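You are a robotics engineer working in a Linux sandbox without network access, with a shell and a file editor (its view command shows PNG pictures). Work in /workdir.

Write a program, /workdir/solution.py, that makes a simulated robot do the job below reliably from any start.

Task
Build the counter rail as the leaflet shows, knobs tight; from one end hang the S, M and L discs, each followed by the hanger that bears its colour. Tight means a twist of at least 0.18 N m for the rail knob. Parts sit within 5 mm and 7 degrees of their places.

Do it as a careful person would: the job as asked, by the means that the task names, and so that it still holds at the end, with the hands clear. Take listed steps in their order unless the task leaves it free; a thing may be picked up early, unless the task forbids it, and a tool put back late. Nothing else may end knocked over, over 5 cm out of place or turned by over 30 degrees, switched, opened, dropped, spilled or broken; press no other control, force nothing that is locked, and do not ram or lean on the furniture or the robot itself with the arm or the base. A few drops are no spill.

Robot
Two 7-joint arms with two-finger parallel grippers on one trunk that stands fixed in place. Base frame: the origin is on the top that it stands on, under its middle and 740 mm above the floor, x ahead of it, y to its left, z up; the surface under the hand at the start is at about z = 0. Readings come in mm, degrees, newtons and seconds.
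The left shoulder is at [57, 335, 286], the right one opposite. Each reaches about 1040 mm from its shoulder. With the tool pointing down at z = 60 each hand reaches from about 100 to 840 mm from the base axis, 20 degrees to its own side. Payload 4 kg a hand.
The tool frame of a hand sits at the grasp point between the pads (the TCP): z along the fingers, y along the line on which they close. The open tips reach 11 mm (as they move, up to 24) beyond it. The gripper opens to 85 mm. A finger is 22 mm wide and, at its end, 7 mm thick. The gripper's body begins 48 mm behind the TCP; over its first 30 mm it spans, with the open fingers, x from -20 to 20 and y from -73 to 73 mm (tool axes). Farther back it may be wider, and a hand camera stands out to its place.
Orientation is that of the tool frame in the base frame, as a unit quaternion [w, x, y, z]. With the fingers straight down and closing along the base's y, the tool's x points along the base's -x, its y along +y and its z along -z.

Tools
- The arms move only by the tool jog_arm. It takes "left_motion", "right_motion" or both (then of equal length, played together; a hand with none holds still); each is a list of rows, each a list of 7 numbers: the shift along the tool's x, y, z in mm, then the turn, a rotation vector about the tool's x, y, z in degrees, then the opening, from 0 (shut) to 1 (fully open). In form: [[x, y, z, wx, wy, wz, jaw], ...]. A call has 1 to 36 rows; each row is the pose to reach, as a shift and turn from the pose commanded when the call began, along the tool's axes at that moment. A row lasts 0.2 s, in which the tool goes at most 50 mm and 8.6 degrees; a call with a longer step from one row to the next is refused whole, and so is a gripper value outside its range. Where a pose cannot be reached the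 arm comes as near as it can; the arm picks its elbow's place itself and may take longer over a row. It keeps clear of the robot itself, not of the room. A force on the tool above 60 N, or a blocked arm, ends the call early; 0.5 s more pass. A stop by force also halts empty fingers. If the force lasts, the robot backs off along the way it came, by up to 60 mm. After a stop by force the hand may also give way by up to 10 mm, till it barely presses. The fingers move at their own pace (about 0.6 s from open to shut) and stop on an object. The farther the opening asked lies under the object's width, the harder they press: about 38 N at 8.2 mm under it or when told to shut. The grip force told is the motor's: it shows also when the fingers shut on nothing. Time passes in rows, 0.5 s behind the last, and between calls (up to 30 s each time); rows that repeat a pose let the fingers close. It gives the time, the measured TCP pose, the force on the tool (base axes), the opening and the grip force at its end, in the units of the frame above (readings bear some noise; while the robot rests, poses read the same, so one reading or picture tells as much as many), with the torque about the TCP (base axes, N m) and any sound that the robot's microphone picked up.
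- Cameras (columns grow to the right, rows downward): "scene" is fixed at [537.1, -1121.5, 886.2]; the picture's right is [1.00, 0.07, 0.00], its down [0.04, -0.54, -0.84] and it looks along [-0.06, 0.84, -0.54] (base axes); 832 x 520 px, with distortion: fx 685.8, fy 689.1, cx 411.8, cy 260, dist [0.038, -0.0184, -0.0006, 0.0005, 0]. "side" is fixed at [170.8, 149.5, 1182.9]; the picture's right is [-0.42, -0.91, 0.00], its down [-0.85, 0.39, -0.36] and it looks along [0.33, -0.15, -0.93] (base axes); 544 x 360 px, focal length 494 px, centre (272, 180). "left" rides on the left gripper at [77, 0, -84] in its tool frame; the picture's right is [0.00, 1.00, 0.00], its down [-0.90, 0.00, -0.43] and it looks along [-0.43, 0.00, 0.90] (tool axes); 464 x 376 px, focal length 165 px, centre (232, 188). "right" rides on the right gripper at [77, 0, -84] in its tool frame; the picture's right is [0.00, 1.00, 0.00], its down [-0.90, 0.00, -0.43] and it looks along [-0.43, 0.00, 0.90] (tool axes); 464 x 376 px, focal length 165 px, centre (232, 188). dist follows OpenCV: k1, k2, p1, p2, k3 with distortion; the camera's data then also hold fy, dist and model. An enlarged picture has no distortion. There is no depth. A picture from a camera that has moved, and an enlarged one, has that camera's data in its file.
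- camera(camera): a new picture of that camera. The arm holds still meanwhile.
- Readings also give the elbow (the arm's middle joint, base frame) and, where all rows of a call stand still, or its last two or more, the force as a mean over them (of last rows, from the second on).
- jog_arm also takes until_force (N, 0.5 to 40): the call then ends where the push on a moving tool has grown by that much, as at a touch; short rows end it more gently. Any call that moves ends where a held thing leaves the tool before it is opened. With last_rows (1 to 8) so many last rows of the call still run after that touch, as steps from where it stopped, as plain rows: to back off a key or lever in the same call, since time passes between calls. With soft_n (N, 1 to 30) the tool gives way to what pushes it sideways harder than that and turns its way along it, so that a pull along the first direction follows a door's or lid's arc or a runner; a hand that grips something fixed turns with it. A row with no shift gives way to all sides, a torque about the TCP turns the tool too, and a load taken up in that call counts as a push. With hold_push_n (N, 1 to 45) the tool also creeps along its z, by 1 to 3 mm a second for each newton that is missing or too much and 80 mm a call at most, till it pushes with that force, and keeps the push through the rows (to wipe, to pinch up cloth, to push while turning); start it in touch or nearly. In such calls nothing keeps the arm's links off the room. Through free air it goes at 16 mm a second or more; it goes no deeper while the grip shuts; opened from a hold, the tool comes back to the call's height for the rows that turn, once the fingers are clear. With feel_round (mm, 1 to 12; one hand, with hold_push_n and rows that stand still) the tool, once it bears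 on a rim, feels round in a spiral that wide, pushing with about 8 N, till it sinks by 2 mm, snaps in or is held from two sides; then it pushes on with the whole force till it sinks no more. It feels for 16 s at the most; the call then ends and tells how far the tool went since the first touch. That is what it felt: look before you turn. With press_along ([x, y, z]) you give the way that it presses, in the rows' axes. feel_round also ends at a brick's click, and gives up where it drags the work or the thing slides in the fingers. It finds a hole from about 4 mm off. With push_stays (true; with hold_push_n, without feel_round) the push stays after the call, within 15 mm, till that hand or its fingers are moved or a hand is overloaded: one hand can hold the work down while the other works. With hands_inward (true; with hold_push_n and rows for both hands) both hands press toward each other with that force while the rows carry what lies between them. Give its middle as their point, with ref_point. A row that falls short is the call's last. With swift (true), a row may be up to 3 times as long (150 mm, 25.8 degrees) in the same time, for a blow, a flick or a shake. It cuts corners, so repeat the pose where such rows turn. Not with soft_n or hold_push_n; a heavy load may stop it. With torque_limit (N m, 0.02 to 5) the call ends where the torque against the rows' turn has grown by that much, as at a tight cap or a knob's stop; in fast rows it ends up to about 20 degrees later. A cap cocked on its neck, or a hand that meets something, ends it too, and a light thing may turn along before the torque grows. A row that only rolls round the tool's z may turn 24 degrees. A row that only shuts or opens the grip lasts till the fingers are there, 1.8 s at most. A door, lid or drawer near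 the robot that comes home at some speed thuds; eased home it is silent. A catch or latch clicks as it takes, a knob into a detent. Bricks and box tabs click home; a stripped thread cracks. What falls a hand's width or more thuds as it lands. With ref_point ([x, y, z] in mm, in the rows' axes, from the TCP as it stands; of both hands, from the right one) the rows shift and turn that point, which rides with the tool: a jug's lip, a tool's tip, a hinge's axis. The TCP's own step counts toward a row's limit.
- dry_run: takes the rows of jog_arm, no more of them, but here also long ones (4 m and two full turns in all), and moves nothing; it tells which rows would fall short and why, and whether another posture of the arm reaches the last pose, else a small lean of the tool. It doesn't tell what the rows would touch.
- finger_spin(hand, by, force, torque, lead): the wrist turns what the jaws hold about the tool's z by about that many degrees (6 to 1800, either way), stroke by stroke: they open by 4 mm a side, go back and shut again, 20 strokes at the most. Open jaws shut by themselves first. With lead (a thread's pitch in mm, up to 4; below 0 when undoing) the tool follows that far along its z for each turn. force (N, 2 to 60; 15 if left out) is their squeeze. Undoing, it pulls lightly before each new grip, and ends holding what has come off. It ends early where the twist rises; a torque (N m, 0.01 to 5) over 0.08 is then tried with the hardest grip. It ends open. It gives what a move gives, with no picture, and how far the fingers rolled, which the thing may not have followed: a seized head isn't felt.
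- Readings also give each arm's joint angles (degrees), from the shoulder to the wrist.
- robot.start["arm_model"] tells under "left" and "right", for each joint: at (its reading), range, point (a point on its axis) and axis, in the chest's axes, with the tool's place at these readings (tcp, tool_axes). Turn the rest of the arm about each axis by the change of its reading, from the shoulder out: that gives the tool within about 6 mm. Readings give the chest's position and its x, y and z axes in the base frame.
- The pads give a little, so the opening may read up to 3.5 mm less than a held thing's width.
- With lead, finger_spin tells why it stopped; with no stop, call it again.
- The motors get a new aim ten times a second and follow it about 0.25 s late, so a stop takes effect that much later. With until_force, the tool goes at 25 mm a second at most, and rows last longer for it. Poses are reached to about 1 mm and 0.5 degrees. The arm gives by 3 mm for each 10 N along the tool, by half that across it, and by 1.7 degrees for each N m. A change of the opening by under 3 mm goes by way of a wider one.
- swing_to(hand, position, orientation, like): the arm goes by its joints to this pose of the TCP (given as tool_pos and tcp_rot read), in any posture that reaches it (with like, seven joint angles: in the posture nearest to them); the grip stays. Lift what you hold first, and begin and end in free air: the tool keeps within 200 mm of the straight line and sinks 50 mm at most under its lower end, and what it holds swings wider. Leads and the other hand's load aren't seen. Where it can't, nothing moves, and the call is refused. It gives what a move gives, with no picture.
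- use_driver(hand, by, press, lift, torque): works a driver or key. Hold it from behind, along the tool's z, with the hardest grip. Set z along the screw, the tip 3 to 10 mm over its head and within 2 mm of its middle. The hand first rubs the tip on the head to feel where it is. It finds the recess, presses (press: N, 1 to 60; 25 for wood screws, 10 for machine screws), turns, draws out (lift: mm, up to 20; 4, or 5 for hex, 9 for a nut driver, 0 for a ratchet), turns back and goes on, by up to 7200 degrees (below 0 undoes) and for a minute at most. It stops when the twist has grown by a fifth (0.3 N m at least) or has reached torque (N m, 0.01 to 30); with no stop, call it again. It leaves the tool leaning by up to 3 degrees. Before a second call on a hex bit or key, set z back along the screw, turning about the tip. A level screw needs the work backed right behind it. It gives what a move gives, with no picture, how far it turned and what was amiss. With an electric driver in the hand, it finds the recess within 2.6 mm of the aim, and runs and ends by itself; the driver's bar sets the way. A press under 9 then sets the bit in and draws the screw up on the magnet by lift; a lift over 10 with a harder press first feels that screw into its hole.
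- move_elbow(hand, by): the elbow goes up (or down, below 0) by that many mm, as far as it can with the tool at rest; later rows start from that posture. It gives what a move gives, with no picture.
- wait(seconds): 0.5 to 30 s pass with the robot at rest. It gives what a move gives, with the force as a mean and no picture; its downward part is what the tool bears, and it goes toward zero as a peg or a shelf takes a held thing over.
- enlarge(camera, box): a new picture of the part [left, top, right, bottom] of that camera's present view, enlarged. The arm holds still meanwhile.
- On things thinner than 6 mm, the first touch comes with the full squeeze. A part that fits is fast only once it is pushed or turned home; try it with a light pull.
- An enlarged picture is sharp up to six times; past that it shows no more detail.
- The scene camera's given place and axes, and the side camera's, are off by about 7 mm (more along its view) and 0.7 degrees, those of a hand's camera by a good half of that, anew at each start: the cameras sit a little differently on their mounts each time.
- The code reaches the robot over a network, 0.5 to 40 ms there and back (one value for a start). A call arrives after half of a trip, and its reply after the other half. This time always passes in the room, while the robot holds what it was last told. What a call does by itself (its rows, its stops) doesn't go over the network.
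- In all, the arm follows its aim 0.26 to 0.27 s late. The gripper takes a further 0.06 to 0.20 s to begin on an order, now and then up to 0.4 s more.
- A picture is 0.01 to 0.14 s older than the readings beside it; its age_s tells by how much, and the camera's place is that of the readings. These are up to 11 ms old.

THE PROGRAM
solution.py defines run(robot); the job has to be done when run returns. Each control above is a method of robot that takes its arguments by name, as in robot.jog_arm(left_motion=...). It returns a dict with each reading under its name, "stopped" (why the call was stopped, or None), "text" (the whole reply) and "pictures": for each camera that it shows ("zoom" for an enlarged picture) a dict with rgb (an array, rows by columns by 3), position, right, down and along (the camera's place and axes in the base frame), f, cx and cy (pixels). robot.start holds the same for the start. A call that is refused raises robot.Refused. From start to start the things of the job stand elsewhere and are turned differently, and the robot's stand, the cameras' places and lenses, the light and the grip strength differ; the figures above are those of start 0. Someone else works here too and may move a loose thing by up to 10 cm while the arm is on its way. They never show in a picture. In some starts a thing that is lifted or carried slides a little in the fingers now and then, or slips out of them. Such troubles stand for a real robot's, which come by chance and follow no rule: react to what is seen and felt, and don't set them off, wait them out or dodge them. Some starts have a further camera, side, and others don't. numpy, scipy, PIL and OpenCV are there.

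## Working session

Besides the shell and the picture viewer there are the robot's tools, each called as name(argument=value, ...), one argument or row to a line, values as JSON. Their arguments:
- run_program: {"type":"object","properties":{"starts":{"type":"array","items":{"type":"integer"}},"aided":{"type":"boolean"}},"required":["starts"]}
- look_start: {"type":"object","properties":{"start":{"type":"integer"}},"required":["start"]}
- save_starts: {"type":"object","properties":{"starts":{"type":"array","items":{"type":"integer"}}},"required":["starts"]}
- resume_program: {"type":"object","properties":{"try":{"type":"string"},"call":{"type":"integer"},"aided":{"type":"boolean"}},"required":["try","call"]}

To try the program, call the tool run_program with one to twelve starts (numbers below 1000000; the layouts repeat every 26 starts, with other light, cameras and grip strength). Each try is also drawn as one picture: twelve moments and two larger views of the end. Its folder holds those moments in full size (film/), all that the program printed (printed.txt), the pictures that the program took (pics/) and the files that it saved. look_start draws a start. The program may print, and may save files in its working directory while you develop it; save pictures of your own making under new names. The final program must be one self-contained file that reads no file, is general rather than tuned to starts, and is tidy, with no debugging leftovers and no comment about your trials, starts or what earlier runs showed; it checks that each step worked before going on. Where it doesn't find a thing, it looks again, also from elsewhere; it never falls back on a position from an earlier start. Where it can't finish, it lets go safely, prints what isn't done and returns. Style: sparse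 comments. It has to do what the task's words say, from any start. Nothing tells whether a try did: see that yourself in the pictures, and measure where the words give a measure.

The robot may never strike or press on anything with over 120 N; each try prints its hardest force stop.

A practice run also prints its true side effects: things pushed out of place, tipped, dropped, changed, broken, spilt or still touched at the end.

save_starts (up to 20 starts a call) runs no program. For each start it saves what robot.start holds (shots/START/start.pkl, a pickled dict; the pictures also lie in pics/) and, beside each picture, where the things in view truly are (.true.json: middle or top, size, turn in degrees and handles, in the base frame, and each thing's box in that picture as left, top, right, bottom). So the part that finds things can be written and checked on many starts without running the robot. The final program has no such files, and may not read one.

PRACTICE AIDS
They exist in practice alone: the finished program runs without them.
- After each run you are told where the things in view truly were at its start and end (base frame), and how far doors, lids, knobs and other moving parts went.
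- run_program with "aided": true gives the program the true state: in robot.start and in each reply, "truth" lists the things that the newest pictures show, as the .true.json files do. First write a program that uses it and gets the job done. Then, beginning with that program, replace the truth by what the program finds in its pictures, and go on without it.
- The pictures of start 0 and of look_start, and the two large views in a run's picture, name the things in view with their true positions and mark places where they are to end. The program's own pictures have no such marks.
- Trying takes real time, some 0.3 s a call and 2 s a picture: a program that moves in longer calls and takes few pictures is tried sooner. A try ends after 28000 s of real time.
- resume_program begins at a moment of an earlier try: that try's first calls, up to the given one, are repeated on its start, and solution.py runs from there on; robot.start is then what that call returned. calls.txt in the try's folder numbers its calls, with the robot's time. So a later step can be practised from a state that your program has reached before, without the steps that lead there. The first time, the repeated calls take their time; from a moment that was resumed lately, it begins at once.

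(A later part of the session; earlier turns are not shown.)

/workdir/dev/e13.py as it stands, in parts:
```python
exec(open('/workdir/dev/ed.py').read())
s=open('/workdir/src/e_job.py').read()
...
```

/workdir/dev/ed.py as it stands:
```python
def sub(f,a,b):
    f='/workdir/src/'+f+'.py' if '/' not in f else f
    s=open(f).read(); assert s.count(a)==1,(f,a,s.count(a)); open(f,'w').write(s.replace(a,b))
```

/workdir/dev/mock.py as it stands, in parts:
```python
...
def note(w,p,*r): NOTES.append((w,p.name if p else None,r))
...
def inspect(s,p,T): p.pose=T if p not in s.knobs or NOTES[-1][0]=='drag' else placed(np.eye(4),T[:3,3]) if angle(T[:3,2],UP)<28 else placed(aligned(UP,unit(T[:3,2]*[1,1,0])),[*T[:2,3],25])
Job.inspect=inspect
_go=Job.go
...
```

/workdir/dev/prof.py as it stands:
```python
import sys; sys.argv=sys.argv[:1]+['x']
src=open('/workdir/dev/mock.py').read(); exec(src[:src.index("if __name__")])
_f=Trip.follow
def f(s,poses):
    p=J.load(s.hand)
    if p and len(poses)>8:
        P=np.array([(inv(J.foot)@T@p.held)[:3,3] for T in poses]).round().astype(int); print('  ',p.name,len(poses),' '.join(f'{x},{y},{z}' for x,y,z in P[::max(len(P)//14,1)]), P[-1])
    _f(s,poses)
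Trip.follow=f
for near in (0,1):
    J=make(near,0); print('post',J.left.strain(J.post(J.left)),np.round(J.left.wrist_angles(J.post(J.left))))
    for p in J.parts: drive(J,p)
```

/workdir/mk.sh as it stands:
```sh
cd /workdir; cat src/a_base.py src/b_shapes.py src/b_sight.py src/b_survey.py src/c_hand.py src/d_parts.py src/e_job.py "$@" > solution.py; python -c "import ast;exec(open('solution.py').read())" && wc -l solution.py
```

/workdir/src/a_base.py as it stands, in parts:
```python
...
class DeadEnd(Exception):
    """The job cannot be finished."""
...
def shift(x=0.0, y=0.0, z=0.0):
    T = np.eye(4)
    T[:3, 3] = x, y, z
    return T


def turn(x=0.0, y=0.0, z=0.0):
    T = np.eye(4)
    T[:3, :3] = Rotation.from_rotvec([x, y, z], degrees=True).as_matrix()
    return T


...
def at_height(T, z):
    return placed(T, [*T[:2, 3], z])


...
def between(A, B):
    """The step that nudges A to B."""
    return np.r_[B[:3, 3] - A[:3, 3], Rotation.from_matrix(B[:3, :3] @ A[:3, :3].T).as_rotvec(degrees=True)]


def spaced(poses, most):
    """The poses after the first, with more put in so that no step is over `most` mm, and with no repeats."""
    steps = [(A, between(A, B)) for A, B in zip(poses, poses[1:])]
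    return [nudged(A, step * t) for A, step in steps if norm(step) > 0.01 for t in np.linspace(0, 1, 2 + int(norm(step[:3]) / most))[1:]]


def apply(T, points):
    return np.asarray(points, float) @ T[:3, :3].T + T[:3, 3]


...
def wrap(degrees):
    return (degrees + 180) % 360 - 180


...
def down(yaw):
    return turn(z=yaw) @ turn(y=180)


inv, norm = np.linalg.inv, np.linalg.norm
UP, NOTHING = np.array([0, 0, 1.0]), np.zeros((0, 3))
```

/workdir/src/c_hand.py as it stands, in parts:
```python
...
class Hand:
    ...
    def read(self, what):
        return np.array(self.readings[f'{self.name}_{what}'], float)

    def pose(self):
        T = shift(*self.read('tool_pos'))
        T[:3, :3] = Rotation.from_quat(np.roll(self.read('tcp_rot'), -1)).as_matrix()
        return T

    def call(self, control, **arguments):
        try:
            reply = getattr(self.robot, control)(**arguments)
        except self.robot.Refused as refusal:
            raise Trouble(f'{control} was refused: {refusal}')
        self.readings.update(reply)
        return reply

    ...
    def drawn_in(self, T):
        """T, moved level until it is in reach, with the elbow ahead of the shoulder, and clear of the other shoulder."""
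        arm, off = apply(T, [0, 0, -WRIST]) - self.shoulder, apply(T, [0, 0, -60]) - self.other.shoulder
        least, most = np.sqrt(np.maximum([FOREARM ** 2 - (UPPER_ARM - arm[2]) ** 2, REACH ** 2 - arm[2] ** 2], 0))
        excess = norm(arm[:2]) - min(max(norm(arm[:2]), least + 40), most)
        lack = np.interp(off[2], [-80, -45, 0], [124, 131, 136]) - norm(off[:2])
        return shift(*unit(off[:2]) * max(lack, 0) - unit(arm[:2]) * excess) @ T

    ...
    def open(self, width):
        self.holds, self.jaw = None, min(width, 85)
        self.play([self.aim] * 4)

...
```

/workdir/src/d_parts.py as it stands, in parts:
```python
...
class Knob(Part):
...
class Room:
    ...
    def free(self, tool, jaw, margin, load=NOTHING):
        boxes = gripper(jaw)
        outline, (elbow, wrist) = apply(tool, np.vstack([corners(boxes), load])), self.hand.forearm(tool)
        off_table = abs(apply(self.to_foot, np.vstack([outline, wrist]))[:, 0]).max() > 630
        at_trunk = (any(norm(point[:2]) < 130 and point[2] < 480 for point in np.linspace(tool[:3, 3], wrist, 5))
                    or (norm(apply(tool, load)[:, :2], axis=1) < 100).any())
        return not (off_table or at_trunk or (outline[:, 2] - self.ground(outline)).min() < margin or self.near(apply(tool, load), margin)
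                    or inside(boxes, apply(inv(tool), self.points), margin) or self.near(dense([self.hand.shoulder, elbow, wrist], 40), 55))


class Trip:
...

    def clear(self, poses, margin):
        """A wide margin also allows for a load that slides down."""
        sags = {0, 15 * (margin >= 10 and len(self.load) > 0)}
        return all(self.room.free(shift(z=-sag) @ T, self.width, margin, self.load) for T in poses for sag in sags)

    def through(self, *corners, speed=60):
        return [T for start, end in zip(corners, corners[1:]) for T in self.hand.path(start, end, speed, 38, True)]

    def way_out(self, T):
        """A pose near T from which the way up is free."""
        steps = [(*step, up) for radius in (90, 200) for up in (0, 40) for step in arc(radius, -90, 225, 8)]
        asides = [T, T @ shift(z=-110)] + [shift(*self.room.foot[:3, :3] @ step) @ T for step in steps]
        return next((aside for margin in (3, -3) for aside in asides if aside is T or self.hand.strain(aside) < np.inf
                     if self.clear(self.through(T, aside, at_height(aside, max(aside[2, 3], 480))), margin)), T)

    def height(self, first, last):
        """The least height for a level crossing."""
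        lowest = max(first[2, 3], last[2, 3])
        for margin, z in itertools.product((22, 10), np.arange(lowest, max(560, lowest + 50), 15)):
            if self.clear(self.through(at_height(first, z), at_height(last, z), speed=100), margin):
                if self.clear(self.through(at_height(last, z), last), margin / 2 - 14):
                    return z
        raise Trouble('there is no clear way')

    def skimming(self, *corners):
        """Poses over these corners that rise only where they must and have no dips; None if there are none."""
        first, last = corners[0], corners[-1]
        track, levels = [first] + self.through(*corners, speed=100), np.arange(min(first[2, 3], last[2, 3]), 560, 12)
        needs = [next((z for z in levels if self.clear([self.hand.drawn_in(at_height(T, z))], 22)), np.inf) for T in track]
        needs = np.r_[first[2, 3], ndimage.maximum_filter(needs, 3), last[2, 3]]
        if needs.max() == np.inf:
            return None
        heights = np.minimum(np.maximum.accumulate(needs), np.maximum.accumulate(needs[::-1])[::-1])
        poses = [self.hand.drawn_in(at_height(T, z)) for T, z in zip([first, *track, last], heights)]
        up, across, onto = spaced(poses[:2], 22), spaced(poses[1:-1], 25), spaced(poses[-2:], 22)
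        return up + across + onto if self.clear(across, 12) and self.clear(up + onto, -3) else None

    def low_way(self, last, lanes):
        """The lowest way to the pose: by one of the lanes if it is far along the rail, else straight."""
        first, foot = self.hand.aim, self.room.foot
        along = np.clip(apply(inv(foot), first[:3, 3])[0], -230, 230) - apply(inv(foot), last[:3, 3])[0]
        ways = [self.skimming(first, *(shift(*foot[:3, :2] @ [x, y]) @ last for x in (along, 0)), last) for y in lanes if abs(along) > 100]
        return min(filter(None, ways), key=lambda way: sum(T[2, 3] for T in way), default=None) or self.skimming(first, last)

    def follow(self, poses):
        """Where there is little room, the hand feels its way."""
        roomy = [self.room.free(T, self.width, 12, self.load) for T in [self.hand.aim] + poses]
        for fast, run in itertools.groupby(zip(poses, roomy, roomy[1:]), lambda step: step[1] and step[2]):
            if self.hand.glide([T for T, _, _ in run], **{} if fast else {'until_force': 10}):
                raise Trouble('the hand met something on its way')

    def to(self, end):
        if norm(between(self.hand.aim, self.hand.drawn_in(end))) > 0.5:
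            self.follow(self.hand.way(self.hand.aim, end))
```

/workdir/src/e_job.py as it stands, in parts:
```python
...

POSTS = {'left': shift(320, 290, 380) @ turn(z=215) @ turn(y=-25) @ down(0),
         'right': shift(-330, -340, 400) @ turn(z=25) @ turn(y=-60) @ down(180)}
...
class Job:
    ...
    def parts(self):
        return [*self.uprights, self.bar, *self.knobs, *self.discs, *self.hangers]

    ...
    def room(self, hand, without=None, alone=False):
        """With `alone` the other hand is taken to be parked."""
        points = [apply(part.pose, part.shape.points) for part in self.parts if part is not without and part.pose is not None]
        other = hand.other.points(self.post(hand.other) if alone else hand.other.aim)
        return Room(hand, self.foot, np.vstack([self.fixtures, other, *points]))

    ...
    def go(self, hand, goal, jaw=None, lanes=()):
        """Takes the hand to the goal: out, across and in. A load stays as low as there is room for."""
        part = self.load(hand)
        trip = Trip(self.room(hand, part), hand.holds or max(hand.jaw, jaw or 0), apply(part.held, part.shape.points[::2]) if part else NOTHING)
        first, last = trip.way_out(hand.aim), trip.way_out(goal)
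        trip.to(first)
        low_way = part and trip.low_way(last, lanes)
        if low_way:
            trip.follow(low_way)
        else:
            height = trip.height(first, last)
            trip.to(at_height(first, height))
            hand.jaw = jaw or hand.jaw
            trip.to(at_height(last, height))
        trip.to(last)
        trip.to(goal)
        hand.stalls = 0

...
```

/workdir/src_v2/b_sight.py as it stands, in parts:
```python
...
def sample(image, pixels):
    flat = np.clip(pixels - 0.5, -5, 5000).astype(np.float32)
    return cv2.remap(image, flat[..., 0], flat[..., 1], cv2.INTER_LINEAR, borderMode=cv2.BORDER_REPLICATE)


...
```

```bash
cd /workdir; export OMP_NUM_THREADS=1 OPENBLAS_NUM_THREADS=1; cat > dev/e14.py <<'E'
exec(open('/workdir/dev/ed.py').read())
sub('d_parts','''"""Poses over these corners that rise only where they must and have no dips; None if there are none."""''','''"""Poses over these corners that rise only where they must; None if there are none."""''')
sub('d_parts',"560, 12)","560, 10)")
sub('d_parts',"at_height(T, z))], 22))","at_height(T, z))], 16))")
sub('d_parts','''        needs = np.r_[first[2, 3], ndimage.maximum_filter(needs, 3), last[2, 3]]
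        if needs.max() == np.inf:
            return None
        heights = np.minimum(np.maximum.accumulate(needs), np.maximum.accumulate(needs[::-1])[::-1])
''','''        if max(needs) == np.inf:
            return None
        heights = ndimage.grey_closing([first[2, 3], *ndimage.maximum_filter(needs, 3), last[2, 3]], 7, mode='nearest')
        heights[[0, -1]] = first[2, 3], last[2, 3]
''')
sub('d_parts',"self.clear(across, 12)","self.clear(across, 10)")
sub('d_parts',"axis=1) < 100).any())","axis=1) < 80).any())")
sub('e_job','''        first, last = trip.way_out(hand.aim), trip.way_out(goal)
        trip.to(first)
        low_way = part and trip.low_way(last, lanes)
        if low_way:
            trip.follow(low_way)
        else:
            height = trip.height(first, last)
            trip.to(at_height(first, height))
            hand.jaw = jaw or hand.jaw
            trip.to(at_height(last, height))
        trip.to(last)
        trip.to(goal)
''','''        if not (part and trip.skim(goal, lanes)):
            first, last = trip.way_out(hand.aim), trip.way_out(goal)
            trip.to(first)
            if not (part and trip.skim(last, lanes)):
                height = trip.height(first, last)
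                trip.to(at_height(first, height))
                hand.jaw = jaw or hand.jaw
                trip.to(at_height(last, height))
                trip.to(last)
        trip.to(goal)
''')
sub('d_parts','''    def low_way(self, last, lanes):
        """The lowest way to the pose: by one of the lanes if it is far along the rail, else straight."""''','''    def skim(self, last, lanes):
        """Takes a low way to the pose, by one of the lanes if it is far along the rail; tells whether there was one."""''')
sub('d_parts','''        return min(filter(None, ways), key=lambda way: sum(T[2, 3] for T in way), default=None) or self.skimming(first, last)
''','''        way = min(filter(None, ways), key=lambda way: sum(T[2, 3] for T in way), default=None) or self.skimming(first, last)
        self.follow(way or [])
        return way is not None
''')
E
python dev/e14.py && sh mk.sh && python dev/mock.py nom | grep -v '\[\]$'; python dev/prof.py
```

```text
1610 solution.py
post 12.012455310298803 [ 20. 109.  55.]
   first upright 35 280,80,251 247,90,251 220,95,241 192,95,231 154,95,231 115,95,231 77,95,231 39,95,231 1,95,231 -37,95,231 -75,95,231 -114,95,231 -152,95,231 -180,95,241 -190,76,261 -190,38,261 -190,0,261 -190,0,233 [-190    0  233]
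   second upright 17 370,80,251 355,73,251 340,67,251 325,60,251 310,53,251 302,50,261 295,47,271 280,40,281 265,33,281 250,27,281 242,23,271 235,20,261 220,13,261 205,7,261 190,0,261 190,0,247 190,0,233 [190   0 233]
   bar 21 0,-130,75 0,-119,75 0,-108,75 0,-97,75 0,-87,95 0,-76,95 0,-65,95 0,-54,95 0,-52,118 0,-51,142 0,-49,165 0,-47,188 0,-45,212 0,-43,235 0,-38,250 0,-32,265 0,-22,275 0,-11,275 0,0,275 0,0,259 0,0,243 [  0   0 243]
   first knob 58 210,-100,70 207,-96,108 203,-88,178 198,-78,225 198,-78,225 194,-72,225 161,-84,205 127,-98,155 50,-105,145 -30,-105,145 -110,-105,145 -190,-105,145 -190,-76,205 -190,-52,275 -190,0,261 [-190    0  248]
   second knob 18 370,-125,75 352,-122,75 335,-120,75 317,-117,85 299,-114,85 281,-111,95 263,-108,105 258,-108,125 252,-107,145 246,-106,165 228,-103,165 210,-100,165 210,-100,146 210,-100,128 210,-100,110 210,-100,91 210,-100,73 210,-100,55 [ 210 -100   55]
   second knob 30 210,-100,70 209,-96,85 208,-89,108 207,-86,155 206,-80,185 204,-75,225 204,-68,235 202,-59,245 200,-50,265 198,-41,275 196,-32,275 195,-23,275 193,-14,275 191,-5,275 190,0,261 [190   0 248]
   yellow disc 39 382,-17,118 375,-10,158 359,-17,158 333,-13,158 308,-10,158 295,-8,198 269,-5,228 243,-2,248 234,-1,288 210,0,318 171,0,318 141,0,298 112,0,288 72,0,288 33,0,288 -7,0,288 -46,0,288 -86,0,288 -125,0,288 -125,0,262 [-125    0  262]
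   green disc 33 275,-20,118 275,-20,158 275,-20,198 270,-18,218 260,-13,228 250,-9,228 240,-4,248 233,-1,268 230,0,308 191,0,318 152,0,308 132,0,288 93,0,288 53,0,288 14,0,288 -25,0,288 -25,0,262 [-25   0 262]
   red disc 27 330,-20,108 320,-18,108 310,-16,108 300,-14,108 298,-13,130 295,-13,153 292,-12,176 290,-12,198 280,-10,208 270,-8,218 260,-6,228 250,-4,228 240,-2,248 237,-1,268 233,-1,288 230,0,308 211,0,318 191,0,318 172,0,318 152,0,308 143,0,298 133,0,288 114,0,288 94,0,288 75,0,288 75,0,275 75,0,262 [ 75   0 262]
   yellow hanger 27 -334,-20,223 -334,-20,238 -325,-10,237 -315,1,235 -313,3,255 -311,5,274 -309,7,294 -308,10,314 -306,12,334 -296,22,352 -287,33,351 -277,44,349 -268,55,348 -258,66,337 -249,78,326 -239,89,325 -230,100,324 -211,100,324 -191,100,324 -172,100,324 -153,100,324 -133,100,324 -114,100,324 -94,100,324 -75,100,324 -75,90,324 -75,90,336 [-75  90 336]
   green hanger 33 -389,-20,228 -376,-10,247 -349,9,244 -323,29,241 -317,33,285 -312,37,328 -296,49,349 -270,69,347 -243,90,335 -210,100,334 -171,100,334 -132,100,334 -93,100,334 -53,100,334 -14,100,334 25,100,334 25,90,336 [ 25  90 336]
   red hanger 33 -279,-20,225 -279,-20,258 -269,3,255 -259,27,261 -250,51,298 -240,75,336 -230,100,334 -191,100,334 -151,100,334 -112,100,334 -72,100,334 -33,100,334 7,100,334 46,100,334 86,100,334 125,100,334 125,90,336 [125  90 336]
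post 6.83608331661001 [ 20. 104.  55.]
   first upright 34 280,80,251 247,90,251 220,95,241 190,95,231 150,95,231 110,95,231 70,95,231 30,95,231 -10,95,231 -50,95,231 -90,95,231 -130,95,231 -170,95,231 -190,95,251 -190,57,261 -190,19,261 -190,0,247 [-190    0  233]
   second upright 15 370,80,251 352,72,251 334,64,251 316,56,251 298,48,261 289,44,271 280,40,281 262,32,281 244,24,281 235,20,271 226,16,261 208,8,261 190,0,261 190,0,247 190,0,233 [190   0 233]
   bar 21 0,-130,75 0,-119,75 0,-108,75 0,-97,75 0,-87,95 0,-76,95 0,-65,95 0,-54,95 0,-52,118 0,-51,142 0,-49,165 0,-47,188 0,-45,212 0,-43,235 0,-38,250 0,-32,265 0,-22,275 0,-11,275 0,0,275 0,0,259 0,0,243 [  0   0 243]
   first knob 56 270,-100,75 267,-87,135 257,-35,155 246,17,165 235,69,155 230,95,85 150,95,85 70,95,85 -10,95,85 -90,95,85 -170,95,85 -186,95,181 -190,70,241 -190,19,275 [-190    0  248]
   second knob 9 370,-125,75 353,-121,75 337,-117,75 320,-113,85 303,-108,85 287,-104,85 270,-100,85 270,-100,70 270,-100,55 [ 270 -100   55]
   second knob 28 270,-100,75 270,-100,115 262,-90,115 254,-80,125 248,-73,145 242,-65,165 239,-62,211 234,-55,235 226,-45,245 218,-35,275 210,-25,275 202,-15,275 194,-5,275 190,0,261 [190   0 248]
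   yellow disc 39 383,-18,118 380,-14,158 359,-17,158 333,-13,158 308,-10,158 295,-8,188 269,-5,228 243,-2,248 234,-1,288 210,0,318 171,0,318 141,0,298 112,0,288 72,0,288 33,0,288 -7,0,288 -46,0,288 -86,0,288 -125,0,288 -125,0,262 [-125    0  262]
   green disc 33 275,-20,118 275,-20,158 275,-20,198 270,-18,218 260,-13,228 250,-9,228 240,-4,248 233,-1,268 230,0,308 191,0,318 152,0,308 132,0,288 93,0,288 53,0,288 14,0,288 -25,0,288 -25,0,262 [-25   0 262]
   red disc 27 330,-20,108 320,-18,108 310,-16,108 300,-14,108 297,-13,130 295,-13,153 292,-12,176 290,-12,198 280,-10,208 270,-8,218 260,-6,228 250,-4,228 240,-2,248 237,-1,268 233,-1,288 230,0,308 211,0,318 191,0,318 172,0,318 152,0,308 143,0,298 133,0,288 114,0,288 94,0,288 75,0,288 75,0,275 75,0,262 [ 75   0 262]
   yellow hanger 27 -334,-20,224 -334,-20,238 -325,-10,237 -315,1,235 -313,3,255 -311,5,274 -309,7,294 -308,10,314 -306,12,334 -296,22,352 -287,33,351 -277,44,349 -268,55,348 -258,66,337 -249,78,326 -239,89,325 -230,100,324 -211,100,324 -191,100,324 -172,100,324 -152,100,324 -133,100,324 -114,100,324 -94,100,324 -75,100,324 -75,90,324 -75,90,336 [-75  90 336]
   green hanger 32 -376,-21,228 -364,-11,247 -339,8,244 -321,23,262 -311,32,304 -303,38,350 -279,59,348 -254,79,336 -230,100,334 -191,100,334 -152,100,334 -112,100,334 -73,100,334 -34,100,334 5,100,334 25,90,334 [ 25  90 336]
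   red hanger 33 -279,-20,225 -279,-20,258 -269,3,255 -259,27,261 -250,51,298 -240,75,336 -230,100,334 -191,100,334 -151,100,334 -112,100,334 -72,100,334 -33,100,334 7,100,334 46,100,334 86,100,334 125,100,334 125,90,336 [125  90 336]
```

```bash
cd /workdir; export OMP_NUM_THREADS=1 OPENBLAS_NUM_THREADS=1; cat > dev/e15.py <<'E'
exec(open('/workdir/dev/ed.py').read())
sub('d_parts','''    def clear(self, poses, margin):
        """A wide margin also allows for a load that slides down."""
        sags = {0, 15 * (margin >= 10 and len(self.load) > 0)}
        return all(self.room.free(shift(z=-sag) @ T, self.width, margin, self.load) for T in poses for sag in sags)
''','''    def clear(self, poses, margin, sliding=False):
        """With `sliding` there is also room for the load to slide down."""
        load = np.vstack([self.load, self.load - 15 * poses[0][2, :3]]) if sliding else self.load
        return all(self.room.free(T, self.width, margin, load) for T in poses)
''')
sub('d_parts',"speed=100), margin):","speed=100), margin, sliding=True):")
sub('d_parts','''        track, levels = [first] + self.through(*corners, speed=100), np.arange(min(first[2, 3], last[2, 3]), 560, 10)
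        needs = [next((z for z in levels if self.clear([self.hand.drawn_in(at_height(T, z))], 16)), np.inf) for T in track]
''','''        track, levels = [first] + self.through(*corners, speed=100), np.arange(min(first[2, 3], last[2, 3]), 560, 10)
        margins = [min(16, *(3 + norm((T - end)[:2, 3]) / 6 for end in (first, last))) for T in track]
        needs = [next((z for z in levels if self.clear([self.hand.drawn_in(at_height(T, z))], margin, sliding=True)), np.inf)
                 for T, margin in zip(track, margins)]
''')
sub('d_parts','''        up, across, onto = spaced(poses[:2], 22), spaced(poses[1:-1], 25), spaced(poses[-2:], 22)
        return up + across + onto if self.clear(across, 10) and self.clear(up + onto, -3) else None
''','''        return spaced(poses, 25) if self.clear(spaced(poses[1:-1], 8), 2) and self.clear(spaced(poses, 8), -3) else None
''')
sub('d_parts','''        load = np.vstack([self.load, self.load - 15 * poses[0][2, :3]]) if sliding else self.load
        return all(self.room.free(T, self.width, margin, load) for T in poses)
''','''        return all(self.room.free(T, self.width, margin, np.vstack([self.load, self.load - 15 * T[2, :3]]) if sliding else self.load) for T in poses)
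''')
E
python dev/e15.py && sh mk.sh && python dev/mock.py nom | cut -c1-150; python dev/prof.py | grep -v hanger
```

```text
1610 solution.py
0 first upright ok l16/0 0.5s 18 []
0 second upright ok l16/0 0.3s 15 []
0 bar ok l8/0 0.3s 16 []
0 first knob ok l28/8 put8/68 l28/0 1.8s 31 []
0 second knob ok l28/16 put16/68 l28/0 1.4s 31 []
0 yellow disc ok l4/6 0.6s 22 []
0 green disc ok l4/0 0.5s 19 []
0 red disc ok l4/0 0.5s 17 []
0 yellow hanger ok l6/26 0.7s 24 []
0 green hanger ok l6/26 1.0s 25 []
0 red hanger ok l6/26 1.0s 25 []
1 first upright ok l16/0 0.6s 18 []
1 second upright ok l16/0 0.2s 14 []
1 bar ok l8/0 0.3s 16 []
1 first knob ok l28/8 put8/68 l28/0 1.9s 31 []
1 second knob ok l28/16 put16/68 l28/0 1.2s 28 []
1 yellow disc ok l4/0 0.6s 22 []
1 green disc ok l4/0 0.5s 19 []
1 red disc ok l4/0 0.4s 17 []
1 yellow hanger ok l6/26 0.7s 24 []
1 green hanger ok l6/26 0.9s 25 []
1 red hanger ok l6/26 1.0s 25 []
post 12.012455310298803 [ 20. 109.  55.]
   first upright 33 280,80,241 247,90,241 211,95,231 173,95,231 135,95,231 96,95,231 58,95,231 20,95,231 -18,95,231 -56,95,231 -95,95,231 -133,95,231 -171,95,231 -190,95,251 -190,57,251 -190,19,251 -190,0,233 [-190    0  233]
   second upright 16 370,80,241 355,73,241 340,67,241 325,60,241 310,53,251 302,50,261 295,47,271 280,40,281 265,33,281 250,27,281 242,23,266 235,20,251 220,13,251 205,7,251 190,0,251 190,0,233 [190   0 233]
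   bar 20 0,-119,65 0,-108,65 0,-97,65 0,-87,75 0,-76,85 0,-65,85 0,-54,85 0,-43,85 0,-42,106 0,-40,128 0,-39,149 0,-37,171 0,-36,192 0,-34,214 0,-32,235 0,-27,250 0,-22,265 0,-11,265 0,0,265 0,0,243 [  0   0 243]
   first knob 52 209,-98,55 206,-92,55 202,-87,55 201,-84,105 200,-83,165 197,-77,185 194,-72,185 169,-81,155 127,-98,145 70,-105,135 10,-105,135 -50,-105,135 -110,-105,135 -170,-105,135 -190,-87,155 -190,-58,211 -190,-35,265 -190,0,248 [-190    0  248]
   second knob 10 352,-122,55 335,-120,55 317,-117,65 299,-114,65 281,-111,75 263,-108,75 246,-106,75 228,-103,75 210,-100,75 210,-100,55 [ 210 -100   55]
   second knob 28 209,-96,55 207,-86,55 207,-84,95 206,-82,135 205,-76,155 205,-73,195 203,-64,215 201,-55,225 199,-45,235 197,-36,245 195,-27,255 194,-18,265 192,-9,265 190,0,265 [190   0 248]
   yellow disc 36 372,-18,98 355,-16,118 346,-15,158 320,-12,158 295,-8,178 269,-5,208 243,-2,238 234,-1,285 210,0,318 171,0,318 141,0,298 112,0,288 72,0,288 33,0,288 -7,0,288 -46,0,288 -86,0,288 -125,0,278 [-125    0  262]
   green disc 31 275,-20,121 275,-20,166 270,-18,188 260,-13,188 250,-9,208 240,-4,208 234,-2,248 231,-1,288 210,0,318 171,0,318 142,0,298 112,0,288 73,0,288 34,0,288 -5,0,278 -25,0,262 [-25   0 262]
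   red disc 24 320,-18,98 310,-16,98 300,-14,98 297,-13,121 293,-13,145 290,-12,168 280,-10,188 270,-8,198 260,-6,218 250,-4,218 240,-2,238 237,-1,261 233,-1,285 230,0,308 211,0,318 191,0,318 172,0,318 152,0,308 143,0,298 133,0,288 114,0,288 94,0,278 75,0,278 75,0,262 [ 75   0 262]
post 6.83608331661001 [ 20. 104.  55.]
   first upright 32 280,80,241 247,90,241 210,95,231 170,95,231 130,95,231 90,95,231 50,95,231 10,95,231 -30,95,231 -70,95,231 -110,95,231 -150,95,231 -180,95,241 -190,76,251 -190,38,251 -190,0,251 [-190    0  233]
   second upright 14 370,80,241 352,72,241 334,64,241 316,56,251 298,48,261 289,44,271 280,40,281 262,32,281 244,24,281 235,20,266 226,16,251 208,8,251 190,0,251 190,0,233 [190   0 233]
   bar 20 0,-119,65 0,-108,65 0,-97,65 0,-87,75 0,-76,85 0,-65,85 0,-54,85 0,-43,85 0,-42,106 0,-40,128 0,-39,149 0,-37,171 0,-36,192 0,-34,214 0,-32,235 0,-27,250 0,-22,265 0,-11,265 0,0,265 0,0,243 [  0   0 243]
   first knob 54 270,-100,75 267,-87,115 259,-48,125 251,-9,155 243,30,155 235,69,145 233,82,85 190,95,75 130,95,75 70,95,75 10,95,75 -50,95,75 -110,95,75 -170,95,75 -182,95,141 -190,86,195 -190,57,235 -190,19,265 [-190    0  248]
   second knob 25 270,-100,65 266,-95,65 262,-90,65 258,-85,75 254,-80,85 250,-75,95 248,-73,115 246,-70,135 242,-65,145 241,-63,165 239,-62,185 238,-60,205 234,-55,215 230,-50,215 226,-45,225 222,-40,225 218,-35,235 214,-30,245 210,-25,255 206,-20,255 202,-15,265 198,-10,265 194,-5,265 190,0,265 190,0,248 [190   0 248]
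   yellow disc 36 372,-18,98 355,-16,118 346,-15,158 320,-12,158 295,-8,178 269,-5,208 243,-2,238 234,-1,285 210,0,318 171,0,318 141,0,298 112,0,288 72,0,288 33,0,288 -7,0,288 -46,0,288 -86,0,288 -125,0,278 [-125    0  262]
   green disc 31 275,-20,121 275,-20,166 270,-18,188 260,-13,188 250,-9,208 240,-4,208 234,-2,248 231,-1,288 210,0,318 171,0,318 142,0,298 112,0,288 73,0,288 34,0,288 -5,0,278 -25,0,262 [-25   0 262]
   red disc 24 320,-18,98 310,-16,98 300,-14,98 297,-13,121 293,-13,145 290,-12,168 280,-10,188 270,-8,198 260,-6,218 250,-4,218 240,-2,238 237,-1,261 233,-1,285 230,0,308 211,0,318 191,0,318 172,0,318 152,0,308 143,0,298 133,0,288 114,0,288 94,0,278 75,0,278 75,0,262 [ 75   0 262]
```

```bash
cd /workdir; export OMP_NUM_THREADS=1 OPENBLAS_NUM_THREADS=1; cat > dev/drop3.py <<'E'

import random, sys
ARM = {'rows': None, 'todo': None}
_play = Hand.play
def __play(self, poses, **options):
    if ARM['rows'] is not None and self.holds:
        if ARM['rows'] < len(poses):
            n, ARM['rows'] = ARM['rows'], None
            if n > 12: _play(self, poses[:n - 12], **options); poses, n = poses[n - 12:], 12
            rows = [[*between(np.eye(4), inv(self.aim) @ T).tolist(), (0 if k < n else (self.holds + 6) / 85)] for k, T in enumerate((poses + poses[-1:] * 4)[:n + 4])]
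            self.call('jog_arm', **{f'{self.name}_motion': rows}); self.aim = poses[:n + 4][-1]
            print(f"{self.readings['t']:6.0f} FORCED DROP at", between(np.eye(4), inv(JOB[0].foot) @ poses[min(n + 1, len(poses) - 1)] @ JOB[0].load(self).held)[:3])
            poses = poses[n + 4:][:10] or [self.aim]; poses = poses + poses[-1:] * (5 - len(poses))
        else:
            ARM['rows'] -= len(poses)
    return _play(self, poses, **options)
Hand.play = __play
_go = Job.go
def __go(self, hand, goal, jaw=None, lanes=()):
    part = self.load(hand)
    if ARM['todo'] is None and self.hangers:
        ARM['rng'] = random.Random(str(self.left.posture) + str(self.right.posture) + SALT); ARM['todo'] = [self.parts[k] for k in WHICH(ARM['rng'])]
    if part and part in ARM['todo'] and (part not in self.knobs or goal[2, 3] > 150):
        ARM['todo'].remove(part); ARM['rows'] = ARM['rng'].randint(0, {Hanger: 44, Disc: 29, Bar: 18}.get(type(part), 45 if part is self.knobs[0] else 30 if part is self.uprights[0] else 14 if part in self.uprights else 24))
    _go(self, hand, goal, jaw, lanes)
Job.go = __go
def tighten(self, knob): self.tight.add(knob)
Job.tighten = tighten; Knob.seated = 234.5; Knob.play = 3
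_in_place, _adv2, COUNT = Job.in_place, Job.advance, collections.Counter()
def in_place(self, part): return (part in SKIPPED or self.parts.index(part) > LAST and bool(self.hangers) and IN_BUILD()) or _in_place(self, part)
def IN_BUILD():
    f = sys._getframe(2)
    return f.f_code.co_name == 'build' or f.f_back.f_code.co_name == 'build' and f.f_code.co_name == '<genexpr>'
SKIPPED = set()
Job.in_place = in_place
def adv(self, part):
    COUNT[part] += 1
    if self.readings['t'] > CAP: raise DeadEnd('time cap')
    try:
        if COUNT[part] > 9: raise DeadEnd('steps')
        _adv2(self, part)
    except DeadEnd as e:
        print('GAVE UP', part.name, e)
        lost = self.lost() or [part]
        if part.hand or any(p not in (*self.discs, *self.hangers, *self.knobs) for p in lost): raise
        for p in lost:
            SKIPPED.add(p); p.pose = shift(z=-900) if p.pose is None else p.pose
Job.advance = adv
_res = Job.look_over
def res(self, stands):
    n, skipped = len(LOG), {p: p.pose for p in SKIPPED}
    if len(stands) < 4: return []
    if self.readings['t'] > CAP or COUNT[self.readings['t'] // 1e9, tuple(self.lost())] > 1: raise DeadEnd('searches')
    COUNT[0, tuple(self.lost())] += 1
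    for p in SKIPPED: p.sure = -1
    try: return _res(self, stands)
    finally:
        seen = {}
        for e in LOG[n:]:
            for t in e['truth'] or []: seen[t['name'], tuple(np.round(np.array(t['centre']) / 15))] = t
        for t in seen.values():
            if any(k in t['name'] for k in ('knob', 'disc', 'upright', 'bar', 'hanger')) and not (t['tilt'] < 5 and any(p.pose is not None and norm((p.pose[:3, 3] - t['centre'])[:2]) < 6 for p in self.parts)):
                note('TRUTH', None, t['name'], apply(inv(self.foot), t['centre']), 'yaw', wrap(t['yaw'] - 45.), 'tilt', t['tilt'], n)
Job.look_over = res
E
cat > dev/cfg.py <<'E'

SALT, LAST, CAP = 'd', 10, 2300
def WHICH(rng): return rng.sample([5, 6, 7], 2) + rng.sample([8, 9, 10], 2)
E
sed -i 's/^Job.inspect=inspect/Job.inspect=inspect/' dev/mock.py
(python dev/mock.py "[0,2,3,5]" 0 16 > /tmp/m1.txt 2>&1 &) ; python dev/mock.py "[7,8,10]" 0 16 > /tmp/m2.txt 2>&1; sleep 20; cat /tmp/m1.txt /tmp/m2.txt | grep -v ' ok .*s $' | cut -c1-220; cat /tmp/m1.txt /tmp/m2.txt | grep -c ' ok '
```

```text
7 1 red disc [ 390. -128.   13.] ok l76/28 > r4/83 > l4/75 2s [(('left', 23, 123, 55, 697), 'from', [410.0, 38.0, 459.0, -28.0, 21.0, 67.0], 'to', [509.0, 466.0, 380.0, -22.0, -18.0, -98.0])]
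8 0 yellow hanger [ 20. -11.  48.] ok r6/30 > l6/62 1s [(('right', 19, 129, 49, 708), 'from', [460.0, -474.0, 400.0, 57.0, 40.0, -98.0], 'to', [525.0, -78.0, 121.0, -22.0, 27.0, -99.0])]
8 1 yellow hanger [139.   7.  48.] ok r6/18 > l6/46 2s [(('left', 21, 126, 8, 708), 'from', [568.0, 82.0, 346.0, -25.0, -58.0, -146.0], 'to', [362.0, 55.0, 367.0, 14.0, -6.0, 134.0])]
8 3 yellow hanger [-143.    9.   48.] ok r6/30 > l6/59 2s [(('right', 13, 123, 116, 668), 'from', [460.0, -474.0, 400.0, 57.0, 40.0, -98.0], 'to', [305.0, -2.0, 121.0, -30.0, 2.0, -6.0])]
8 5 yellow hanger [173. -28.  48.] ok r6/30 > l6/18 1s [(('left', 25, 129, 50, 690), 'from', [509.0, 466.0, 380.0, -22.0, -18.0, -98.0], 'to', [342.0, 12.0, 556.0, -4.0, -18.0, 35.0])]
8 6 yellow hanger [ 21. -44.  48.] ok r6/0 > l6/70 2s [(('left', 15, 120, -14, 690), 'from', [532.0, 116.0, 368.0, -2.0, 103.0, 147.0], 'to', [327.0, 20.0, 367.0, 14.0, -6.0, 134.0])]
8 7 yellow hanger [ 15. -37.  48.] ok r6/0 > l6/31 2s [(('left', 33, 137, 41, 697), 'from', [509.0, 466.0, 380.0, -22.0, -18.0, -98.0], 'to', [381.0, 52.0, 649.0, -13.0, -28.0, 13.0])]
8 8 yellow hanger [31. 13. 48.] ok r6/18 > l6/43 2s [(('left', 15, 122, -5, 707), 'from', [572.0, 103.0, 410.0, 10.0, -61.0, -158.0], 'to', [362.0, 55.0, 367.0, 14.0, -6.0, 134.0])]
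8 10 yellow hanger [-120.   -4.   48.] ok r6/30 > l6/62 1s [(('right', 15, 128, 57, 696), 'from', [495.0, -439.0, 400.0, 57.0, 40.0, -98.0], 'to', [461.0, -133.0, 121.0, -22.0, 26.0, -95.0])]
8 12 yellow hanger [79. 20. 48.] ok r6/0 > l6/32 3s [(('left', 31, 137, 72, 701), 'from', [474.0, 431.0, 380.0, -22.0, -18.0, -98.0], 'to', [452.0, 56.0, 610.0, 43.0, -18.0, -162.0])]
8 15 yellow hanger [  7. -31.  48.] ok l6/46 > r6/63 > l6/79 6s [(('left', 40, 124, 70, 708), 'from', [507.0, -27.0, 139.0, 30.0, 52.0, -139.0], 'to', [453.0, 0.0, 340.0, -58.0, -25.0, -20.0])]
10 0 red hanger [-30.   2.  48.] ok r6/35 > l6/79 2s [(('right', 26, 122, -10, 697), 'from', [460.0, -474.0, 400.0, 57.0, 40.0, -98.0], 'to', [370.0, 48.0, 127.0, -2.0, -43.0, -125.0])]
10 1 red hanger [-135.  -58.   48.] ok r6/0 > l6/75 2s [(('left', 1, 125, -26, 707), 'from', [539.0, 67.0, 366.0, -17.0, 94.0, 117.0], 'to', [503.0, 196.0, 367.0, 14.0, -6.0, 134.0])]
10 3 red hanger [ 93. -66.  48.] ok r6/0 > l6/45 1s [(('left', 13, 123, -8, 699), 'from', [487.0, 108.0, 429.0, -1.0, 69.0, 166.0], 'to', [468.0, 161.0, 367.0, 14.0, -6.0, 134.0])]
10 4 red hanger [122. -13.  48.] ok r6/0 > l6/45 2s [(('left', 13, 126, -11, 708), 'from', [616.0, 76.0, 399.0, -1.0, 69.0, 166.0], 'to', [503.0, 196.0, 367.0, 14.0, -6.0, 134.0])]
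10 6 red hanger [-109.  -24.   48.] ok r6/30 > l6/59 2s [(('left', 4, 121, -21, 689), 'from', [397.0, 93.0, 366.0, -4.0, 72.0, 117.0], 'to', [468.0, 161.0, 367.0, 14.0, -6.0, 134.0])]
10 7 red hanger [-71.  -6.  48.] ok r6/30 > l6/84 2s [(('right', 25, 124, -34, 708), 'from', [495.0, -439.0, 400.0, 57.0, 40.0, -98.0], 'to', [317.0, 28.0, 121.0, 7.0, -42.0, -156.0])]
10 8 red hanger [-167.  -19.   48.] ok r6/0 > l6/70 2s [(('left', 4, 121, -22, 692), 'from', [419.0, 145.0, 377.0, -2.0, 103.0, 147.0], 'to', [503.0, 196.0, 367.0, 14.0, -6.0, 134.0])]
10 10 red hanger [ 81. -10.  48.] ok r6/0 > l6/45 1s [(('left', 16, 120, -9, 692), 'from', [463.0, 129.0, 448.0, -1.0, 69.0, 166.0], 'to', [503.0, 196.0, 367.0, 14.0, -6.0, 134.0])]
10 11 red hanger [ 12. -63.  48.] ok r6/0 > l6/45 2s [(('left', 17, 124, -7, 708), 'from', [581.0, 88.0, 410.0, -1.0, 69.0, 166.0], 'to', [503.0, 196.0, 367.0, 14.0, -6.0, 134.0])]
10 13 red hanger [-2. -4. 48.] the red hanger cannot be reached  4s 
10 14 red hanger [ 21. -43.  48.] ok r6/35 > l6/62 1s [(('left', 11, 124, -19, 708), 'from', [520.0, 134.0, 404.0, -14.0, 88.0, 147.0], 'to', [503.0, 196.0, 367.0, 14.0, -6.0, 134.0])]
10 15 red hanger [25. -8. 48.] ok r6/30 > l6/59 2s [(('left', 22, 121, 59, 681), 'from', [474.0, 431.0, 380.0, -22.0, -18.0, -98.0], 'to', [494.0, 221.0, 484.0, -18.0, 79.0, 143.0])]
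47
```

```bash
cd /workdir; export OMP_NUM_THREADS=1 OPENBLAS_NUM_THREADS=1; cat /tmp/m1.txt | grep -v ' ok .*s $' | cut -c1-200; cat > dev/e16.py <<'E'
exec(open('/workdir/dev/ed.py').read())
sub('d_parts','''    def height(self, first, last):
        """The least height for a level crossing."""''','''    def crossing(self, first, last):
        """The ends of a free way across: level and as low as may be, or straight where that spares the wrist."""''')
sub('d_parts','''            if self.clear(self.through(at_height(first, z), at_height(last, z), speed=100), margin, sliding=True):
                if self.clear(self.through(at_height(last, z), last), margin / 2 - 14):
                    return z
''','''            level = at_height(first, z), at_height(last, z)
            if self.clear(self.through(*level, speed=100), margin, sliding=True) and self.clear(self.through(level[1], last), margin / 2 - 14):
                ways = [level] + [(first, last)] * self.clear(self.through(first, last), margin, sliding=True)
                return min(ways, key=lambda ends: max(map(self.hand.overbent, self.through(first, *ends, last))))
''')
sub('e_job','''                height = trip.height(first, last)
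                trip.to(at_height(first, height))
                hand.jaw = jaw or hand.jaw
                trip.to(at_height(last, height))
''','''                start, end = trip.crossing(first, last)
                trip.to(start)
                hand.jaw = jaw or hand.jaw
                trip.to(end)
''')
sub('e_job',"shift(320, 290, 380) @ turn(z=215)","shift(320, 300, 350) @ turn(z=242)")
E
python dev/e16.py; sh mk.sh; (python dev/mock.py "[0,2,3,5]" 0 16 > /tmp/m1.txt 2>&1 &) ; python dev/mock.py "[7,8,10]" 0 16 > /tmp/m2.txt 2>&1; sleep 60; echo; cat /tmp/m1.txt /tmp/m2.txt | grep -v ' ok .*s $' | grep -v ', 12[0-4], ' | cut -c1-220; cat /tmp/m1.txt /tmp/m2.txt | grep -c ' ok '; python dev/prof.py | grep post
```

```text
0 2 first upright [-142.  111.   19.] ok r16/0 > l16/45 1s [(('left', 22, 120, 59, 691), 'from', [509.0, 466.0, 380.0, -22.0, -18.0, -98.0], 'to', [488.0, 119.0, 436.0, -0.0, 69.0, 166.0])]
0 3 first upright [342. -73.  19.] ok l16/20 > r16/32 > l16/28 2s [(('right', 60, 122, 98, 657), 'from', [460.0, -474.0, 400.0, 57.0, 40.0, -98.0], 'to', [344.0, -8.0, 511.0, 27.0, -24.0, -99.0])]
0 4 first upright [-5. 76. 19.] the first upright cannot be reached  0s 
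0 5 first upright [351. -17.  19.] the first upright cannot be reached  0s 
0 6 first upright [234. -71.  19.] ok l16/0 > r16/60 > l16/45 2s [(('left', 22, 120, 61, 677), 'from', [474.0, 431.0, 380.0, -22.0, -18.0, -98.0], 'to', [453.0, 116.0, 439.0, -0.0, 69.0, 166.0])]
0 11 first upright [ 99. -53.  49.] ok r16/0 > l16/23 1s [(('left', 23, 123, 57, 696), 'from', [509.0, 466.0, 380.0, -22.0, -18.0, -98.0], 'to', [433.0, 43.0, 476.0, -27.0, -1.0, 109.0])]
0 15 first upright [ -99. -147.   19.] ok r16/0 > l16/47 1s [(('left', 23, 120, 59, 676), 'from', [474.0, 431.0, 380.0, -22.0, -18.0, -98.0], 'to', [411.0, 172.0, 484.0, -21.0, -66.0, -160.0])]
2 2 bar [391. -82.  18.] the bar cannot be reached  0s 
2 4 bar [-61.  71.  22.] the bar cannot be reached  0s 
2 8 bar [ 27. -88.  18.] ok r8/20 > l8/84 1s [(('right', 2, 121, 8, 700), 'from', [495.0, -439.0, 400.0, 57.0, 40.0, -98.0], 'to', [587.0, 7.0, 104.0, -24.0, -9.0, -137.0])]
2 9 bar [-43.  96.  18.] ok r8/20 > l8/90 1s [(('right', 3, 126, -8, 708), 'from', [460.0, -474.0, 400.0, 57.0, 40.0, -98.0], 'to', [372.0, 54.0, 104.0, -24.0, -9.0, -136.0])]
2 10 bar [31. 79. 22.] ok r20/20 > l8/71 1s [(('right', 2, 121, -8, 700), 'from', [495.0, -439.0, 400.0, 57.0, 40.0, -98.0], 'to', [447.0, 111.0, 105.0, -24.0, -9.0, -138.0])]
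2 11 bar [-54.  94.  18.] ok r8/20 > l8/90 1s [(('right', 2, 120, -6, 695), 'from', [495.0, -439.0, 400.0, 57.0, 40.0, -98.0], 'to', [401.0, 79.0, 104.0, -24.0, -9.0, -135.0])]
2 13 bar [-27.  82.  18.] ok r8/20 > l8/90 1s [(('right', 1, 121, -3, 697), 'from', [495.0, -439.0, 400.0, 57.0, 40.0, -98.0], 'to', [428.0, 91.0, 104.0, -23.0, -10.0, -133.0])]
2 14 bar [ 402. -142.   18.] the bar cannot be reached  0s 
3 3 first knob [-207.   21.   55.] ok l28/50 put88/0 l28/18 put72/30 l28/42 put48/68 l28/0 5s [(('left', 10, 123, -18, 708), 'from', [276.0, -132.0, 81.0, -0.0, -50.0, 3.0], 'to', [375.0, -219.0, 75.0
3 9 first knob [320. -76.  25.] the first knob cannot be reached  1s 
5 12 yellow disc [ 144. -161.   13.] ok r76/0 > l4/23 1s [(('left', 27, 133, 69, 708), 'from', [474.0, 431.0, 380.0, -22.0, -18.0, -98.0], 'to', [414.0, 33.0, 541.0, 24.0, -22.0, -156.0])]
1611 solution.py

0 4 first upright [-5. 76. 19.] the first upright cannot be reached  0s 
0 5 first upright [351. -17.  19.] the first upright cannot be reached  0s 
2 2 bar [391. -82.  18.] the bar cannot be reached  0s 
2 4 bar [-61.  71.  22.] the bar cannot be reached  0s 
2 9 bar [-43.  96.  18.] ok r8/20 > l8/90 1s [(('right', 3, 126, -8, 708), 'from', [460.0, -474.0, 400.0, 57.0, 40.0, -98.0], 'to', [372.0, 54.0, 104.0, -24.0, -9.0, -136.0])]
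2 14 bar [ 402. -142.   18.] the bar cannot be reached  0s 
3 9 first knob [320. -76.  25.] the first knob cannot be reached  1s 
8 0 yellow hanger [ 20. -11.  48.] ok r6/30 > l6/62 1s [(('right', 19, 129, 49, 708), 'from', [460.0, -474.0, 400.0, 57.0, 40.0, -98.0], 'to', [525.0, -78.0, 121.0, -22.0, 27.0, -99.0])]
8 1 yellow hanger [139.   7.  48.] ok r6/18 > l6/46 2s [(('left', 21, 126, 8, 708), 'from', [568.0, 82.0, 346.0, -25.0, -58.0, -146.0], 'to', [362.0, 55.0, 367.0, 14.0, -6.0, 134.0])]
10 1 red hanger [-135.  -58.   48.] ok r6/0 > l6/75 2s [(('left', 1, 125, -26, 707), 'from', [539.0, 67.0, 366.0, -17.0, 94.0, 117.0], 'to', [503.0, 196.0, 367.0, 14.0, -6.0, 134.0])]
10 4 red hanger [122. -13.  48.] ok r6/0 > l6/45 2s [(('left', 8, 126, -15, 708), 'from', [616.0, 76.0, 399.0, -1.0, 69.0, 166.0], 'to', [503.0, 196.0, 367.0, 14.0, -6.0, 134.0])]
10 11 red hanger [ 12. -63.  48.] ok r6/0 > l6/45 2s [(('left', 13, 126, -11, 708), 'from', [581.0, 88.0, 410.0, -1.0, 69.0, 166.0], 'to', [503.0, 196.0, 367.0, 14.0, -6.0, 134.0])]
10 13 red hanger [-2. -4. 48.] the red hanger cannot be reached  3s 
10 14 red hanger [ 21. -43.  48.] ok r6/35 > l6/62 1s [(('left', 5, 125, -22, 708), 'from', [520.0, 134.0, 404.0, -14.0, 88.0, 147.0], 'to', [503.0, 196.0, 367.0, 14.0, -6.0, 134.0])]
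105
post 3.6004119968677077 [24. 91. 72.]
post 3.5928105266898025 [24. 87. 72.]
```

```bash
cd /workdir; sh mk.sh dev/trace.py dev/cfg.py dev/drop3.py; rm -f pics.bin
```

```text
1725 solution.py
```

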